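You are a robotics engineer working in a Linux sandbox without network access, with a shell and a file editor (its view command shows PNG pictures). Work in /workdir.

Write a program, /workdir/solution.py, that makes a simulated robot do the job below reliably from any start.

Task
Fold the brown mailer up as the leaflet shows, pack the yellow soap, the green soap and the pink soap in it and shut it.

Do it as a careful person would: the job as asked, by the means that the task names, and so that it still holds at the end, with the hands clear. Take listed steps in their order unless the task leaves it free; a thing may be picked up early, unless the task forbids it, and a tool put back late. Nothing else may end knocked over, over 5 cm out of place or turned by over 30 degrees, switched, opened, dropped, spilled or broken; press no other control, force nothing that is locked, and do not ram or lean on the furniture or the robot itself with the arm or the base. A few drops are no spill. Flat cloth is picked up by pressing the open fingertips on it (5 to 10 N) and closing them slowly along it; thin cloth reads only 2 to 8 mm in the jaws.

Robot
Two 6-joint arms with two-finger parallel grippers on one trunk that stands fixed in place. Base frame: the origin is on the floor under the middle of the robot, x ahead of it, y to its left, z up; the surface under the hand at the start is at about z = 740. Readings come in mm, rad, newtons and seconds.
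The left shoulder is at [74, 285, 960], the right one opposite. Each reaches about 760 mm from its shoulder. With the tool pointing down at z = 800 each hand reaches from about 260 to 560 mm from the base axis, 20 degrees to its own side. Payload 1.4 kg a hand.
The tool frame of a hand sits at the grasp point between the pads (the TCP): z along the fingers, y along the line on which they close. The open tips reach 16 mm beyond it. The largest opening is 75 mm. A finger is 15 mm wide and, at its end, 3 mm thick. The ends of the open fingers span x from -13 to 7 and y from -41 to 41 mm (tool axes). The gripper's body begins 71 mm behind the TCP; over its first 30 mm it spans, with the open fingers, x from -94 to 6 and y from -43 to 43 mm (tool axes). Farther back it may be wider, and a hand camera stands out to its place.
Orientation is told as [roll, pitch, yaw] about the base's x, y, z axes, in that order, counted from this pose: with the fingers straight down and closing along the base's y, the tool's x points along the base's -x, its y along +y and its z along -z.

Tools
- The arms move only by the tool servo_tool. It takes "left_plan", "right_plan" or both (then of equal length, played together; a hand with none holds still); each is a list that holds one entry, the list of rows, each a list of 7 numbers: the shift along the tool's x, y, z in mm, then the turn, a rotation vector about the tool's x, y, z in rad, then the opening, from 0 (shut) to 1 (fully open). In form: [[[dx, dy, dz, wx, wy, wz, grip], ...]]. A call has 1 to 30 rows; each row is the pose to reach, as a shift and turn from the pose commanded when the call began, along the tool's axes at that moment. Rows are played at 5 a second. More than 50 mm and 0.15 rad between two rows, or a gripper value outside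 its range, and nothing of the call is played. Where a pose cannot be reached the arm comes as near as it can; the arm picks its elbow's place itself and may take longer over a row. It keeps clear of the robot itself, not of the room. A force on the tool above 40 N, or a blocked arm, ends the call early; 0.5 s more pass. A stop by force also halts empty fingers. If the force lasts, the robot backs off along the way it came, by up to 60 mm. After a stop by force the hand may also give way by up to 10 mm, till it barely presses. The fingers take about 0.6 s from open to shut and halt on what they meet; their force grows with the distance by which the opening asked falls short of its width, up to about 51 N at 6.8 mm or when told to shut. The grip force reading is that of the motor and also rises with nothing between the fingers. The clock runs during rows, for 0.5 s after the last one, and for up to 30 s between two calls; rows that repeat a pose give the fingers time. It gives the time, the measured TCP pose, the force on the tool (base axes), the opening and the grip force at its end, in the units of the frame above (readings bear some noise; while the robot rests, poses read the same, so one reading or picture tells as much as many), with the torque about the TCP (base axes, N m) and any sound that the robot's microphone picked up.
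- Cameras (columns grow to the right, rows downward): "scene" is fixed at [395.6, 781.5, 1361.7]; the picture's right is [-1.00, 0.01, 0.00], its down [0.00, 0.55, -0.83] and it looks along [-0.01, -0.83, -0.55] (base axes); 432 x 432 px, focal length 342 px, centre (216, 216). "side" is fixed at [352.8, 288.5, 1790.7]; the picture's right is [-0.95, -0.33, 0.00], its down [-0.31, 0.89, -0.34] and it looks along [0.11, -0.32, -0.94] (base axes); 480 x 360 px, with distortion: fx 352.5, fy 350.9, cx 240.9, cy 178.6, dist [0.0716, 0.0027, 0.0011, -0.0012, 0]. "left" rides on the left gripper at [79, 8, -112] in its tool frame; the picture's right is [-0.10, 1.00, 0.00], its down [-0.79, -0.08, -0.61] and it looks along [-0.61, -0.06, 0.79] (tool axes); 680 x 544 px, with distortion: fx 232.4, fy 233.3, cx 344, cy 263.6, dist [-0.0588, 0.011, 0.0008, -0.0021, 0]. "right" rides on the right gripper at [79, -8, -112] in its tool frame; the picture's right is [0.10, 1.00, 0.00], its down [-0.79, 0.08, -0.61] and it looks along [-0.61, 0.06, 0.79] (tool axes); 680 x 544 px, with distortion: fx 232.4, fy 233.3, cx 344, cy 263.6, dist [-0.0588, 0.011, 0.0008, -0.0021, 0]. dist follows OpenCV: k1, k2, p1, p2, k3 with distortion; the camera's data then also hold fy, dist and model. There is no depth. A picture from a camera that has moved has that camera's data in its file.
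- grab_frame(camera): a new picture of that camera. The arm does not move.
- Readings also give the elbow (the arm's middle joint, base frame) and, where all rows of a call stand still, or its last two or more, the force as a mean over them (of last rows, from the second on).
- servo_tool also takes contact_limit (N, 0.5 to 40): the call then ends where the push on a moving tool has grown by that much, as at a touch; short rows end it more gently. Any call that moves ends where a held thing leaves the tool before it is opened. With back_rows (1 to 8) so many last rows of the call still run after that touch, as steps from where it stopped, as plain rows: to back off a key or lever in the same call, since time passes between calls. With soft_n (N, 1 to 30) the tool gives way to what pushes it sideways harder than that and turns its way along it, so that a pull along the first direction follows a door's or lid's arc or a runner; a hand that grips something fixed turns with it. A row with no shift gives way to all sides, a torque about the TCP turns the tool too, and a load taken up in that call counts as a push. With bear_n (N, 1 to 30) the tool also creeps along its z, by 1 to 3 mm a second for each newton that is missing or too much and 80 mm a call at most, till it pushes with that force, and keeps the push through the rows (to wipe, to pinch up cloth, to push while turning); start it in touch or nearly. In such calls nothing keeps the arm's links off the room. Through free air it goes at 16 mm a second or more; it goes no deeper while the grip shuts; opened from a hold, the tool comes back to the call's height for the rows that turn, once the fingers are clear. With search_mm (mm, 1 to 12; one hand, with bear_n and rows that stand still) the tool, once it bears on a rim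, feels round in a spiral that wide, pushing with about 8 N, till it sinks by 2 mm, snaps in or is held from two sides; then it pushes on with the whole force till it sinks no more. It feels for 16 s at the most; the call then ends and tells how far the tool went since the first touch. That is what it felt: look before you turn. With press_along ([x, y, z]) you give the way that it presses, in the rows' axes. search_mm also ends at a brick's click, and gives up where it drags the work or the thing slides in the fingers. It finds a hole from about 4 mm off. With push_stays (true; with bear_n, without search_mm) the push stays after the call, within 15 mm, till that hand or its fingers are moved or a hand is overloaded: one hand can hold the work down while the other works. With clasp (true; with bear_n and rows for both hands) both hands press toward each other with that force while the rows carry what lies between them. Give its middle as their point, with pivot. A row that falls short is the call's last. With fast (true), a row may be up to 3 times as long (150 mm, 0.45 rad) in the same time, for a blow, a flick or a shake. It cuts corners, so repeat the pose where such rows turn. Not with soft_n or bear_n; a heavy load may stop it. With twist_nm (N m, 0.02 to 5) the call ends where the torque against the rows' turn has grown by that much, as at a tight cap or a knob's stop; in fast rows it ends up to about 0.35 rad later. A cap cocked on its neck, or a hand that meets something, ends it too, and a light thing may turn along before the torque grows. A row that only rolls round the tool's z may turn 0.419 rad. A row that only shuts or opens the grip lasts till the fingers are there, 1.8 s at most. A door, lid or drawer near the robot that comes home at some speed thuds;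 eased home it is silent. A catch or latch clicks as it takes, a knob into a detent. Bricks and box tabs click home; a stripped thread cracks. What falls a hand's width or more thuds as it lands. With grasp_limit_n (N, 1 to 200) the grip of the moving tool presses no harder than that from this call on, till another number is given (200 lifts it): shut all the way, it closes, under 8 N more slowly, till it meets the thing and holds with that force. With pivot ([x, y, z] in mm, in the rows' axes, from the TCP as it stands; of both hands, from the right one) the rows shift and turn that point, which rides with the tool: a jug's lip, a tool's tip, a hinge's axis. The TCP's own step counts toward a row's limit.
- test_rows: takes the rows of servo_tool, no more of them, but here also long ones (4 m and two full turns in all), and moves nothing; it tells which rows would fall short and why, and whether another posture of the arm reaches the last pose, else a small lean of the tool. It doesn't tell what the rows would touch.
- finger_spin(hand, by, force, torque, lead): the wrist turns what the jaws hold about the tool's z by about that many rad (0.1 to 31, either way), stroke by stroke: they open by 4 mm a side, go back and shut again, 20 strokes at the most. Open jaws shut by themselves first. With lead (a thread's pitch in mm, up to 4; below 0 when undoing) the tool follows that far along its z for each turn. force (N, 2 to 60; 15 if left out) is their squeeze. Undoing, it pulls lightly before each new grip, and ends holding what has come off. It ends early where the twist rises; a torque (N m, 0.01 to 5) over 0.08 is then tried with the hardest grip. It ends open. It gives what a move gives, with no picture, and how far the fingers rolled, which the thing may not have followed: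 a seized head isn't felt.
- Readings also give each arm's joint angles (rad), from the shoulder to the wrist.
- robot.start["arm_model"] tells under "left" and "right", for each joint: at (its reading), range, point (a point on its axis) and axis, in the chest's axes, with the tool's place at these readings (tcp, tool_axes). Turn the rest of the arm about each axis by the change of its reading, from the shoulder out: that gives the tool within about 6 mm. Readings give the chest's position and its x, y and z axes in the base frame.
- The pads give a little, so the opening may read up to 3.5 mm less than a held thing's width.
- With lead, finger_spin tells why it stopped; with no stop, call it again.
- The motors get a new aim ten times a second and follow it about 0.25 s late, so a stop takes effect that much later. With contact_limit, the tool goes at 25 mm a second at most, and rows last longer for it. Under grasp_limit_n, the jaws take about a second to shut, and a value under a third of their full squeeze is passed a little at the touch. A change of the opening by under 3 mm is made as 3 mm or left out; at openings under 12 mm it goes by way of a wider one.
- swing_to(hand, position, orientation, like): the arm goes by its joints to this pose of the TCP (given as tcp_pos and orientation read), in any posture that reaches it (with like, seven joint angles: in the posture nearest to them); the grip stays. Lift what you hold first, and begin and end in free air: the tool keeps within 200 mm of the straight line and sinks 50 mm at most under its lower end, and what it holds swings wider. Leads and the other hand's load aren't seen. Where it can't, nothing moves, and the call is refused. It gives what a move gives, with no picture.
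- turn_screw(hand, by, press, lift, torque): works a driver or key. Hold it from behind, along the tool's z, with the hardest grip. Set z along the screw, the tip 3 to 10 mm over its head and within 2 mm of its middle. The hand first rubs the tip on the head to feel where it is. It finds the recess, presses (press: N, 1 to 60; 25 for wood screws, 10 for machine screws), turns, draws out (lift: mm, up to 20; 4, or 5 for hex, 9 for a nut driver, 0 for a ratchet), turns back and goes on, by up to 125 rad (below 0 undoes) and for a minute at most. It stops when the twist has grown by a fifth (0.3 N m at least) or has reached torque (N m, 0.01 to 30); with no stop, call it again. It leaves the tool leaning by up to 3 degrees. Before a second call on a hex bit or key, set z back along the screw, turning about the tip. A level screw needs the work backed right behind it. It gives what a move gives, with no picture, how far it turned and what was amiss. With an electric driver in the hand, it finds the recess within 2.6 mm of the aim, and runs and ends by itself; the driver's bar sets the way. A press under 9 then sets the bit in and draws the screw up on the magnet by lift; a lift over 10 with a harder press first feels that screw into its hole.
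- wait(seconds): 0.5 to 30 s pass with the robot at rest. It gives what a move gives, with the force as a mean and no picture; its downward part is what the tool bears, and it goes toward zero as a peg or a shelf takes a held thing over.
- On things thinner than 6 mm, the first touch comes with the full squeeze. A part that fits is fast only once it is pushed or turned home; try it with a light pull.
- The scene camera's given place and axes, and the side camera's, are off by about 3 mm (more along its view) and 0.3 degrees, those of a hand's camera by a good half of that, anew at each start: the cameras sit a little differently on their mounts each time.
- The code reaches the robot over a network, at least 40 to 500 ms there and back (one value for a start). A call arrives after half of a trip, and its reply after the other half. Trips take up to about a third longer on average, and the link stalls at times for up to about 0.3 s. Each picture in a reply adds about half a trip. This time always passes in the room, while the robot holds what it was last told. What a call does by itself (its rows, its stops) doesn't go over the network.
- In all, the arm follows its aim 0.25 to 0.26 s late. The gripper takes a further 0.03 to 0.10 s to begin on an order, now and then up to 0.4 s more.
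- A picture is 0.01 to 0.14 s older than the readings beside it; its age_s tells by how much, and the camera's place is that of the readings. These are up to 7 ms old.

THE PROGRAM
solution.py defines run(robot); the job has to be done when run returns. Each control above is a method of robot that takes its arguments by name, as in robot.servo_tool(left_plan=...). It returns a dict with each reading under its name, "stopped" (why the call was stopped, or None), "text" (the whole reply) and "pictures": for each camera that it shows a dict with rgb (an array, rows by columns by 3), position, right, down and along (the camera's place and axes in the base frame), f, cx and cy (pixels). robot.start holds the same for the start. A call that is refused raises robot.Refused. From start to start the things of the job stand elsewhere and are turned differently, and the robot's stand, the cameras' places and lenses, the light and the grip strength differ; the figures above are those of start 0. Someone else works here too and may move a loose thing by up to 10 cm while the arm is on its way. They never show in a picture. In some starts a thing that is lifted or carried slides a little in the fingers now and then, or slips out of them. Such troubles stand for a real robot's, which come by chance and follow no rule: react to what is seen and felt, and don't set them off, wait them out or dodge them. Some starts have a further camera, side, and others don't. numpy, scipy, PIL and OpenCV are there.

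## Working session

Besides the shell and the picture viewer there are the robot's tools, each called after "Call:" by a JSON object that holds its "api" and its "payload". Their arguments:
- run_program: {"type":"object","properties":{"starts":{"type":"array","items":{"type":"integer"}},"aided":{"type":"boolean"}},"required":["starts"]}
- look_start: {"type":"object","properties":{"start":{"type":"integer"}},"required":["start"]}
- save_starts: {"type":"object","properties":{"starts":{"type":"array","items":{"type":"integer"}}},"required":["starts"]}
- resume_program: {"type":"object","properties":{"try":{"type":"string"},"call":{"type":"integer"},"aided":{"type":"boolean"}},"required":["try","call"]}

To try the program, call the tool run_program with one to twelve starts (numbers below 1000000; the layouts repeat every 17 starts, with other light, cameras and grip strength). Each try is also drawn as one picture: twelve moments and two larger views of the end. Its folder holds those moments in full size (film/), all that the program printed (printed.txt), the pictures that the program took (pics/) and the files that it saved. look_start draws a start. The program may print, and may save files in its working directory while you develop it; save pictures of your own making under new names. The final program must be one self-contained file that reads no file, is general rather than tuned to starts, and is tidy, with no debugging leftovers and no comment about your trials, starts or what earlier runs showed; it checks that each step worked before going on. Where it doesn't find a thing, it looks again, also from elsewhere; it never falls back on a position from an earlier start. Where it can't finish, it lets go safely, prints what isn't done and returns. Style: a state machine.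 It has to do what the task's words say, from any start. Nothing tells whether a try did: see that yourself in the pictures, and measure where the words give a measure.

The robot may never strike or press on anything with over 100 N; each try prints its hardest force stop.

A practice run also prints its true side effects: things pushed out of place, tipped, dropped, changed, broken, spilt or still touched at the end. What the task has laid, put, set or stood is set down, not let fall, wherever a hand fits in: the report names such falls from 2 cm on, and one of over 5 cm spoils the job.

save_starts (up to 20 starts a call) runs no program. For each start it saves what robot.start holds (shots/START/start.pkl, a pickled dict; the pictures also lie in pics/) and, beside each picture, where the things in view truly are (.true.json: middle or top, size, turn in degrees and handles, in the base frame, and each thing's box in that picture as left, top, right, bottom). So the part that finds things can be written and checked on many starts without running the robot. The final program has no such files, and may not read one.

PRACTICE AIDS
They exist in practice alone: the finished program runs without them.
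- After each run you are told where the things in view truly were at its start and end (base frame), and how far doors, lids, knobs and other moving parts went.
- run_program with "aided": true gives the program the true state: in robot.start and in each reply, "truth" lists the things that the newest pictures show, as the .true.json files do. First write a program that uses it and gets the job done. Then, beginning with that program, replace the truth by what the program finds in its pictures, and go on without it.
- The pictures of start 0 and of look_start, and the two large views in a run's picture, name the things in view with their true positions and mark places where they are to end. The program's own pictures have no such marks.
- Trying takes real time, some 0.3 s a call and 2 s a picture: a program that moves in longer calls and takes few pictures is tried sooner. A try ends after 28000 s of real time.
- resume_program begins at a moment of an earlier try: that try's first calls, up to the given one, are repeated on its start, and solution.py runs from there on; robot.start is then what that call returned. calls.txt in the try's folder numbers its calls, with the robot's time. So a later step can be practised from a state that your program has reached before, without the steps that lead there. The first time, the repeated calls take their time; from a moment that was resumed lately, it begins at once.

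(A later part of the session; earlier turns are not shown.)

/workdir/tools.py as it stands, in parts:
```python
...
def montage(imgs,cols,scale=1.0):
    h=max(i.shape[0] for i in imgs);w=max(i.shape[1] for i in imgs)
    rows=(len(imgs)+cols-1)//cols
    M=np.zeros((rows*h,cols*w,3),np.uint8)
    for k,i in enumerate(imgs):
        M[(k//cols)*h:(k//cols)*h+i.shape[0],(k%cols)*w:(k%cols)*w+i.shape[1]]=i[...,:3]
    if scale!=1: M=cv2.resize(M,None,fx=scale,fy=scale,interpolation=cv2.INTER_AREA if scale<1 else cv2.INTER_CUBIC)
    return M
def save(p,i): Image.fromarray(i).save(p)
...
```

```bash
cd /workdir; cat dev/core.py; cat dev/plan.py; cat dev/dry.py
```

```text
import copy
import numpy as np, cv2
from scipy.spatial.transform import Rotation as Rot

R_DOWN = np.diag([-1.0, 1.0, -1.0])
EX, EY, EZ = np.eye(3)
rad, deg = np.radians, np.degrees

def vec(*a): return np.array(a, float)
def unit(v): return np.asarray(v, float) / np.linalg.norm(v)
def rotv(w):
    return cv2.Rodrigues(np.asarray(w, float).reshape(3))[0]
def logr(R): return Rot.from_matrix(R).as_rotvec()
def pose(R=None, p=(0, 0, 0)):
    T = np.eye(4)
    if R is not None: T[:3, :3] = R
    T[:3, 3] = p
    return T
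def inv(T): return pose(T[:3, :3].T, -T[:3, :3].T @ T[:3, 3])
def apply(T, P): return np.asarray(P, float) @ T[:3, :3].T + T[:3, 3]
def hinge(point, axis, ang):
    R = rotv(np.asarray(axis, float) * ang)
    return pose(R, np.asarray(point, float) - R @ np.asarray(point, float))
def from_rpy(o): return Rot.from_euler('xyz', o).as_matrix() @ R_DOWN
def to_rpy(R): return Rot.from_matrix(R @ R_DOWN.T).as_euler('xyz')
def between(A, B, t):
    return pose(A[:3, :3] @ rotv(t * logr(A[:3, :3].T @ B[:3, :3])), A[:3, 3] + t * (B[:3, 3] - A[:3, 3]))
def gap(A, B):
    return np.linalg.norm(A[:3, 3] - B[:3, 3]), np.linalg.norm(logr(A[:3, :3].T @ B[:3, :3]))

class Kin:
    USED = [0, 1, 3, 4, 5, 6]
    def __init__(s, m, chest=(0, 0, 960)):
        u = s.USED
        s.at = np.array(m['at'])[u]; s.lo, s.hi = np.array(m['range'])[u].T
        s.pt = np.array(m['point'])[u] + chest
        s.ax = np.array([unit(a) for a in np.array(m['axis'])[u]])
        U, _, V = np.linalg.svd(np.array(m['tool_axes']).T)
        s.T0 = pose(U @ V, np.array(m['tcp']) + chest)
    def chain(s, q):
        T = np.eye(4); P = []; A = []
        for i in range(6):
            P.append(apply(T, s.pt[i])); A.append(T[:3, :3] @ s.ax[i])
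            T = T @ hinge(s.pt[i], s.ax[i], q[i] - s.at[i])
        return T @ s.T0, np.array(P), np.array(A)
    def fk(s, q): return s.chain(q)[0]
    def ik(s, goal, q0, n=40):
        q = np.array(q0, float)
        for _ in range(n):
            T, P, A = s.chain(q)
            e = np.r_[goal[:3, 3] - T[:3, 3], 200 * logr(goal[:3, :3] @ T[:3, :3].T)]
            if np.linalg.norm(e) < 0.2: break
            J = np.vstack([np.cross(A, T[:3, 3] - P).T, 200 * A.T])
            d = np.linalg.solve(J.T @ J + 100 * np.eye(6), J.T @ e)
            q = np.clip(q + d * min(1, 0.4 / np.abs(d).max()), s.lo, s.hi)
        return q, np.linalg.norm(e)

def arm_ik(side, T):
    """Joint angles for a tool pose, and the least margin (rad) to a joint limit; None if out of reach."""
    sg = 1.0 if side == 'left' else -1.0
    x, z = T[:3, 0], T[:3, 2]
    w = T[:3, 3] - 44.0 * x - 166.3 * z - vec(60, 300 * sg, 960)
    az = np.arctan2(w[1], w[0])
    er, et = vec(np.cos(az), np.sin(az), 0), vec(-np.sin(az), np.cos(az), 0)
    d = unit(vec(z @ er, z[2]))
    r, h = np.hypot(w[0], w[1]) - 20 - 74 * d[0], w[2] - 74 * d[1]
    L1, L2, off = 264.0, np.hypot(245, 60), np.arctan2(60, 245)
    D = np.hypot(r, h)
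    if D > L1 + L2 - 1 or D < 60: return None, -1.0
    up = np.arctan2(h, r) + np.arccos((L1**2 + D**2 - L2**2) / (2 * L1 * D))
    inner = np.arccos((L1**2 + L2**2 - D**2) / (2 * L1 * L2))
    q2, q3 = np.pi / 2 - up, np.pi - inner + off
    q4 = (np.pi / 2 - q2 - q3) - np.arctan2(d[1], d[0])
    q4 = (q4 + np.pi) % (2 * np.pi) - np.pi
    lean = np.arcsin(np.clip(z @ et, -1, 1))
    a5 = -d[1] * er + d[0] * EZ
    roll = np.arctan2(np.cross(-a5, x) @ z, -a5 @ x)
    q = vec(-sg * az, q2, q3, q4, np.pi / 2 + sg * lean, -sg * roll)
    lo, hi = vec(-2.58, -1.53, 0.035, -1.535, 0.035, -2.059), vec(3.02, 2.06, 3.05, 1.535, 3.106, 2.059)
    return q, float(min((q - lo).min(), (hi - q).min(), q3 - off))

SIDES = ('left', 'right')

def arm_points(side, T):
    """Shoulder, elbow, knee and wrist, and the six joint axes; None if the pose is out of reach."""
    q, _ = arm_ik(side, T)
    if q is None: return None
    sg = 1.0 if side == 'left' else -1.0
    er = vec(np.cos(q[0]), -sg * np.sin(q[0]), 0)
    shoulder = vec(60, 300 * sg, 960) + 20 * er
    elbow = shoulder + 264 * (np.sin(q[1]) * er + np.cos(q[1]) * EZ)
    a = np.pi / 2 - q[1] - q[2] - q[3]
    wrist = apply(T, (-44, 0, -166.3)); knee = wrist - 74 * (np.cos(a) * er + np.sin(a) * EZ)
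    et = np.cross(EZ, er)
    return np.array([shoulder - 20 * er, shoulder, elbow, knee, wrist, wrist]), np.array([EZ, et, et, et, np.cos(a) * EZ - np.sin(a) * er, T[:3, 2]])

STIFF = vec(330, 600, 400, 25, 13, 14) * 1000   # N mm a rad, of the six joints

def leaning(side, T, force, point):
    """The pose to command so that the tool stays at T while it pushes with that force at that point of itself."""
    joints = arm_points(side, T)
    if joints is None: return T
    P, A = joints
    turn = np.cross(A, apply(T, point) - P) @ force / STIFF
    for p, a, t in zip(P[::-1], A[::-1], turn[::-1]): T = hinge(p, a, t) @ T
    return T

def arm_balls(side, T, width=75.0):
    """The arm as balls (x, y, z, radius), or None if the pose is out of reach."""
    joints = arm_points(side, T)
    if joints is None: return None
    sg = 1.0 if side == 'left' else -1.0
    (_, _, elbow, knee, wrist, _), out = joints[0], joints[1][4]
    w = width / 2
    hand = [(-44, 0, -115, 35), (88, 8 * sg, -118, 21), (35, 0, -120, 12)]
    for s in (-1, 1):
        hand += [(0, s * w, 6, 12), (-10, s * (w + 4), -16, 18), (-22, s * (w + 10), -42, 24), (-72, s * (w + 8), -62, 20),
                 (-72, s * 22, -78, 28), (-14, s * 22, -78, 28)]
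    hand = np.array(hand, float); hand[:, :3] = apply(T, hand[:, :3])
    arm = [(*wrist, 37), (*(wrist + 66 * out), 37), (*(wrist + 33 * out), 37), (*knee, 53)]
    arm += [(*(knee + t * (elbow - knee)), 40) for t in (0.25, 0.5, 0.75)]
    return np.vstack([hand, arm])

def body_gap(A):
    """How far the balls keep from the plate that carries the arms."""
    if A is None: return -999.0
    d = np.maximum(np.abs(A[:, :3] - (0, 0, 866)) - (146, 420, 26), 0)
    return float((np.linalg.norm(d, axis=1) - A[:, 3]).min())

def balls_gap(A, B):
    if A is None or B is None: return -999.0
    return float((np.linalg.norm(A[:, None, :3] - B[None, :, :3], axis=2) - A[:, None, 3] - B[None, :, 3]).min())

class Cam:
    def __init__(s, d):
        s.rgb = d.get('rgb'); s.p = np.array(d['position'], float)
        U, _, V = np.linalg.svd(np.array([d['right'], d['down'], d['along']], float).T)
        s.R = U @ V
        s.f = vec(d['f'], d.get('fy', d['f'])); s.c = vec(d['cx'], d['cy'])
        s.dist = np.array(d.get('dist', [0] * 5), float)
    def placed(s, T):
        c = copy.copy(s); c.R, c.p = T[:3, :3].copy(), T[:3, 3].copy()
        return c
    def project(s, P):
        Q = (np.asarray(P, float) - s.p) @ s.R
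        z = np.maximum(Q[..., 2], 1e-3)
        x, y = Q[..., 0] / z, Q[..., 1] / z
        k1, k2, p1, p2, k3 = s.dist
        r2 = np.minimum(x * x + y * y, 9)
        k = 1 + r2 * (k1 + r2 * (k2 + r2 * k3))
        return np.stack([x * k + 2 * p1 * x * y + p2 * (r2 + 2 * x * x), y * k + p1 * (r2 + 2 * y * y) + 2 * p2 * x * y], -1) * s.f + s.c
    def rays(s, uv):
        K = np.array([[s.f[0], 0, s.c[0]], [0, s.f[1], s.c[1]], [0, 0, 1]])
        n = cv2.undistortPointsIter(np.asarray(uv, float).reshape(-1, 1, 2), K, s.dist, None, None, (3, 20, 1e-6)).reshape(-1, 2)
        return np.c_[n, np.ones(len(n))] @ s.R.T
    def on_plane(s, uv, z):
        d = s.rays(uv)
        return s.p + d * ((z - s.p[2]) / d[:, 2:])

class Rig:
    def __init__(s, robot):
        s.robot = robot; s.take(robot.start)
        s.cmd = {h: s.tcp(h) for h in SIDES}
        s.grip = {h: min(1.0, s.last[h + '_gripper_width'] / 74.9) for h in SIDES}
    def take(s, r):
        if 'left_tcp_pos' in r: s.last = r
        if 'truth' in r: s.truth = {t['name'].replace('brown mailer ', ''): t for t in r['truth']}
        return r
    def tcp(s, h): return pose(from_rpy(s.last[h + '_orientation']), s.last[h + '_tcp_pos'])
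    def force(s, h): return np.array(s.last.get(h + '_mean force', s.last[h + '_wrist_force']))
    def width(s, h): return s.last[h + '_gripper_width']
    def wait(s, t=0.5): return s.take(s.robot.wait(seconds=t))
    def snap(s, name): return Cam(s.take(s.robot.grab_frame(camera=name))['pictures'][name])
    def swing(s, h, T):
        q, _ = arm_ik(h, T)
        r = s.take(s.robot.swing_to(hand=h, position=T[:3, 3].tolist(), orientation=to_rpy(T[:3, :3]).tolist(), like=np.insert(q, 2, 0).tolist()))
        s.cmd[h] = T.copy()
        return r
    def rows(s, plans, **kw):
        n = max(len(p) for p in plans.values())
        for k in range(0, n, 30):
            args = {}
            for h, p in plans.items():
                p = (p + [p[-1]] * n)[k:min(n, k + 30)]
                B = inv(s.cmd[h])
                args[h + '_plan'] = [[[*map(float, (B @ T)[:3, 3]), *map(float, logr((B @ T)[:3, :3])), float(g)] for T, g in p]]
            r = s.take(s.robot.servo_tool(**args, **kw))
            for h, p in plans.items():
                s.cmd[h], s.grip[h] = p[min(len(p), k + 30) - 1]
                if r['stopped'] or h + ' hand out of reach' in r['text']: s.cmd[h] = s.tcp(h)
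            if r['stopped'] or 'hand out of reach' in r['text']: break
        return r
    def path(s, h, goals, grip=None, step=30.0, turn=0.13, hold=0):
        g = s.grip[h] if grip is None else grip
        out = []; A = s.cmd[h]
        for B in (goals if isinstance(goals, list) else [goals]):
            d, a = gap(A, B)
            n = max(1, int(np.ceil(max(d / step, a / turn) - 1e-6)))
            out += [(between(A, B, (i + 1) / n), g) for i in range(n)]
            A = B
        return out + [out[-1]] * hold
    def go(s, h, goals, grip=None, step=30.0, turn=0.13, hold=0, **kw):
        return s.rows({h: s.path(h, goals, grip, step, turn, hold)}, **kw)
    def jaws(s, h, g, **kw): return s.rows({h: [(s.cmd[h], g)]}, **kw)

def tool(p, z=(0, 0, -1), x=(-1, 0, 0)):
    z = unit(z); x = np.asarray(x, float); x = unit(x - (x @ z) * z)
    return pose(np.c_[x, np.cross(z, x), z], p)

def arm_fk(side, q):
    sg = 1.0 if side == 'left' else -1.0
    er = vec(np.cos(q[0]), -sg * np.sin(q[0]), 0); et = np.cross(EZ, er)
    way = lambda a: np.cos(a) * er + np.sin(a) * EZ
    a1 = np.pi / 2 - q[1]; a2 = a1 - q[2]; a3 = a2 - q[3]
    wrist = vec(60, 300 * sg, 960) + 20 * er + 264 * way(a1) + 245 * way(a2) + 60 * way(a2 + np.pi / 2) + 74 * way(a3)
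    lean = sg * (q[4] - np.pi / 2)
    z = np.cos(lean) * way(a3) + np.sin(lean) * et
    x = rotv(z * -sg * q[5]) @ -way(a3 + np.pi / 2)
    return tool(wrist + 44.0 * x + 166.3 * z, z, x)

def turn_through(side, A, B):
    """Poses from A to B: the grasp point goes straight, and the wrist turns the way that its joints allow."""
    qa, qb = arm_ik(side, A)[0], arm_ik(side, B)[0]
    if qa is None or qb is None: return [B]
    n = 1 + int(np.abs(qb - qa).max() / 0.5)
    return [pose(arm_fk(side, qa + t * (qb - qa))[:3, :3], A[:3, 3] + t * (B[:3, 3] - A[:3, 3])) for t in np.arange(1, n) / n] + [B]
from lab import *
import functools
def _grid():
    g=np.stack(np.meshgrid(np.arange(-240,240,3.),np.arange(-120,276,3.)),-1).reshape(-1,2); g=np.c_[g,np.zeros(len(g))]
    k=panel_at(g); ok=k!=255
    return np.vstack([g[ok],RIM_P]),np.r_[k[ok],RIM_PANEL]
GP,GK=_grid()
@functools.lru_cache(200)
def planes(w): return [np.unique(ConvexHull(p).equations.round(4),axis=0) for p in hand_parts(w)[:-1]+[np.array([(a,b,c) for a in (-20,75) for b in (-7,7) for c in (-126,-112)],float)]]
def angs(**k):
    a=np.zeros(NH)
    for n,v in k.items():
        for m in ([n] if n in IDX else [n+'L',n+'R']): a[IDX[m]]=rad(v)
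    return a
def card_points(ang):
    F=frames(np.eye(4),ang); G=F[GK]
    return np.einsum('nij,nj->ni',G[:,:3,:3],GP)+G[:,:3,3]
def gaps(h,T,w,ang,M,tipfree=0):
    """clearance per panel of hand+arm at box-frame pose T; table; plate; joint margin"""
    P=card_points(ang); Q=apply(inv(T),P); w=round(w)
    d=np.min([(Q@e[:,:3].T+e[:,3]).max(1) for e in planes(w)[(1 if tipfree else 0):4]+planes(w)[(5 if tipfree else 4):]],0)
    B=arm_balls(h,M@T,w); q,m=arm_ik(h,M@T)
    low=min(apply(T,p)[:,2].min() for i,p in enumerate(hand_parts(w)[:-1]) if i not in (0,4))+1.5
    if B is not None:
        b=B[[1,15,16,17,18,19,20,21]].copy(); b[:,:3]=apply(inv(M),b[:,:3])
        d=np.minimum(d,(np.linalg.norm(P[:,None]-b[:,:3],axis=2)-b[:,3]).min(1))
        low=min(low,(b[:,2]-b[:,3]).min()+1.5)
    per=np.full(NH,999.); np.minimum.at(per,GK,d-1.5)
    return dict(per=per,low=low,body=body_gap(B),margin=deg(m),B=B,q=q)
def tell(tag,h,T,w,ang,Ms,other=None,lim=12):
    rs=[gaps(h,T,w,ang,M) for M in Ms]
    per=np.min([r['per'] for r in rs],0)
    o='' if other is None else ' other '+str([round(balls_gap(r['B'],arm_balls('left' if h=='right' else 'right',M@other[0],other[1]))) for r,M in zip(rs,Ms)])
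    print(tag,'marg',[round(r['margin']) for r in rs],'plate',round(min(r['body'] for r in rs)),'low',round(min(r['low'] for r in rs)),o,' '.join(f'{n}:{v:.0f}' for n,v in zip(NAMES,per) if v<lim))
def BM(x,y,yaw=-90): return pose(rotv(EZ*rad(yaw)),(x,y,741.5))
def draw(ang,hands,eye=(250,-450,420),at=(0,0,60),f=800,size=(520,420),M=None):
    eye=vec(*eye); al=unit(vec(*at)-eye); r=unit(np.cross(al,EZ)); c=Cam(dict(position=eye,right=r,down=np.cross(al,r),along=al,f=f,cx=size[0]/2,cy=size[1]/2))
    img=np.full((size[1],size[0],3),(90,130,170),np.uint8); zb=np.full(img.shape[:2],1e9)
    uu,vv=np.meshgrid(np.arange(size[0]),np.arange(size[1])); D=np.stack([(uu-c.c[0])/f,(vv-c.c[1])/f,np.ones(uu.shape)],-1)@c.R.T
    def poly(P,col):
        n=np.cross(P[1]-P[0],P[2]-P[0]); 
        if np.linalg.norm(n)<1e-6: return
        n=unit(n); m=np.zeros(zb.shape,np.uint8); cv2.fillPoly(m,[c.project(P).round().astype(np.int32)],1); k=m>0
        z=((P[0]-eye)@n)/(D[k]@n+1e-9); ok=z<zb[k]; idx=tuple(a[ok] for a in np.nonzero(k))
        zb[idx]=z[ok]; img[idx]=np.array(col)*(0.55+0.45*abs(n@unit((.3,-.5,.8))))
    for G,p in zip(frames(np.eye(4),ang),POLY): poly(apply(G,p),(235,185,130))
    for T,w in hands:
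        for p in hand_parts(w):
            for s in ConvexHull(p).simplices: poly(apply(T,p[s]),(110,110,115))
    return img
def show(ims,cols=3):
    import sys; sys.path.insert(0,'/workdir'); import tools; tools.save('/workdir/tmp/m.png',tools.montage(ims,min(cols,len(ims))))
@functools.lru_cache(200)
def skin(w):
    out=[]
    for p in hand_parts(w):
        for tri in p[ConvexHull(p).simplices]:
            for a,b in ((0,1),(1,2),(2,0)):
                m=int(np.linalg.norm(tri[a]-tri[b])/8)+2; out.append(np.linspace(tri[a],tri[b],m))
    return np.unique(np.vstack(out).round(0),axis=0)
def hands_gap(A,wa,B,wb):
    f=lambda A,wa,B,wb: min((apply(inv(B)@A,skin(round(wa)))@e[:,:3].T+e[:,3]).max(1).min() for e in planes(round(wb)))
    return min(f(A,wa,B,wb),f(B,wb,A,wa))
from plan import *
import dbg,lab,job,collections
def other_gap(h,A,wa,o,B,wb):
    a,b=arm_balls(h,A,wa),arm_balls(o,B,wb); g=balls_gap(a,b)
    if g>10 or g<-900: return g
    return min(hands_gap(A,wa,B,wb),balls_gap(a[15:],b),balls_gap(a,b[15:]))
class Fake:
    dry=True
    class Refused(Exception): pass
    def __init__(s,M):
        s.T={'left':tool([273,30,985]),'right':tool([338,-204,953])}; s.w={h:75 for h in SIDES}; s.M=M; s.t=0; s.tag=''; s.rep=collections.OrderedDict(); s.start=s.reply(); s.frames=[]; s.n=0
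    def reply(s):
        r=dict(text='',stopped=None,time_s=s.t)
        for h in SIDES: r.update({h+'_tcp_pos':s.T[h][:3,3],h+'_orientation':to_rpy(s.T[h][:3,:3]),h+'_gripper_width':s.w[h],h+'_wrist_force':np.zeros(3),h+'_grip_force':0})
        return r
    def wait(s,seconds): s.t+=seconds; return s.reply()
    def servo_tool(s,left_plan=None,right_plan=None,**k):
        P={h:p[0] for h,p in (('left',left_plan),('right',right_plan)) if p}; T0=dict(s.T); n=len(next(iter(P.values()))); s.n+=1
        worst={}
        for i in range(n):
            for h,p in P.items(): s.T[h]=T0[h]@pose(rotv(p[i][3:6]),p[i][:3]); s.w[h]=p[i][6]*75
            if i%2 and i<n-1: continue
            M=s.job.M
            for h in P:
                r=gaps(h,inv(M)@s.T[h],s.w[h],s.job.ang,M,tipfree=1); o='left' if h=='right' else 'right'
                vals=dict(marg=r['margin'],plate=r['body'],low=r['low'],other=other_gap(h,s.T[h],s.w[h],o,s.T[o],s.w[o]),**dict(zip(NAMES,r['per'])))
                for k_,v in vals.items(): worst[k_]=min(worst.get(k_,999),v)
        s.rep[(s.n,s.tag,''.join(h[0] for h in P))]=worst; s.t+=n*.2+.7
        s.frames.append((s.n,s.job.ang.copy(),[(inv(s.job.M)@s.T[h],s.w[h]) for h in SIDES]))
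        return s.reply()
def dry(fn,Ms,lim=4,only=None):
    lab.log=job.log=lambda *a:None
    reps=[]
    for M in Ms:
        f=Fake(M); g=job.Job(f); g.M=M; fn(g); reps.append(f.rep)
    for key in reps[0]:
        if only and key[1] not in only: continue
        out=[]
        for k in reps[0][key]:
            v=[r[key][k] for r in reps if key in r]
            if min(v)<(8 if k in('marg','plate','low','other') else lim): out.append(f"{k}:{[round(x) for x in v] if k in ('marg','plate','other') else round(min(v))}")
        if out: print(*key,' '.join(out))
    print('time',f.t,'calls',f.n)
    return f
```

```bash
cd /workdir; cat tools.py; ls runs | tail -30; for r in 035 036 037 049 054 055 056 059 062 066 069 070 075 076 077 078; do echo -n "$r:$(ls runs/${r}_start0/d*.pkl 2>/dev/null | wc -l) "; done; cat dev/show.py dev/last.sh; df -h . | tail -1; python3 -c "
import tools
from PIL import Image
import numpy as np, glob
ims=[np.array(Image.open(glob.glob(f'shots/{s}/pics/*_{c}.png')[0]).convert('RGB').resize((400,320))) for s in (0,3,7) for c in ('scene','left','right')]
tools.save('tmp/m.png',tools.montage(ims,3))"
```

```text
import json,glob,pickle,numpy as np,cv2
from PIL import Image
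def montage(imgs,cols,scale=1.0):
    h=max(i.shape[0] for i in imgs);w=max(i.shape[1] for i in imgs)
    rows=(len(imgs)+cols-1)//cols
    M=np.zeros((rows*h,cols*w,3),np.uint8)
    for k,i in enumerate(imgs):
        M[(k//cols)*h:(k//cols)*h+i.shape[0],(k%cols)*w:(k%cols)*w+i.shape[1]]=i[...,:3]
    if scale!=1: M=cv2.resize(M,None,fx=scale,fy=scale,interpolation=cv2.INTER_AREA if scale<1 else cv2.INTER_CUBIC)
    return M
def save(p,i): Image.fromarray(i).save(p)
def load(p): return np.array(Image.open(p).convert('RGB'))
def start(s): return pickle.load(open(f'/workdir/shots/{s}/start.pkl','rb'))
def truth(s):
    T={}
    for f in glob.glob(f'/workdir/shots/{s}/pics/*.true.json'):
        for t in json.load(open(f))['things']: T[t['name']]=t
    return T
052_start0
053_start0
054_start0
055_start0
056_start0
057_start0
058_start0
059_start0
060_start0
061_start0
062_start0
063_start0
064_start0
065_start0
066_start0
067_start0
068_start0
069_start0
070_start0
071_start0
072_start0
073_start0
074_start0
075_start0
076_start0
077_start0
078_start0
079_start1
079_start10
079_start4
035:20 036:14 037:14 049:5 054:11 055:12 056:11 059:12 062:15 066:15 069:9 070:24 075:12 076:21 077:13 078:7 import sys; sys.path.insert(0,'/workdir')
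from tools import *
a=sys.argv[1:]
d=sorted(glob.glob('/workdir/runs/*'))[-1]
if a and a[0].startswith('r'): d=glob.glob(f'/workdir/runs/{a.pop(0)[1:]}*')[0]
fs=sorted(glob.glob(d+'/v*.png'))
if a: fs=[fs[int(i)] for i in a]
ims=[load(f) for f in fs]
ims=[i[:400,40:640] if i.shape[0]==544 else (i[16:416] if i.shape[0]==432 else i) for i in ims]
for f,i in zip(fs,ims): cv2.putText(i,f[-7:-4],(4,16),0,.6,(255,255,0),2)
save('/workdir/tmp/m.png',montage(ims,min(3,len(ims))))
#!/bin/bash
d=$(ls -d /workdir/runs/* | tail -1); echo $d; cat $d/log.txt; tail -n 12 $d/printed.txt
/dev/vda        252G  3.4G   78G   5% /
```

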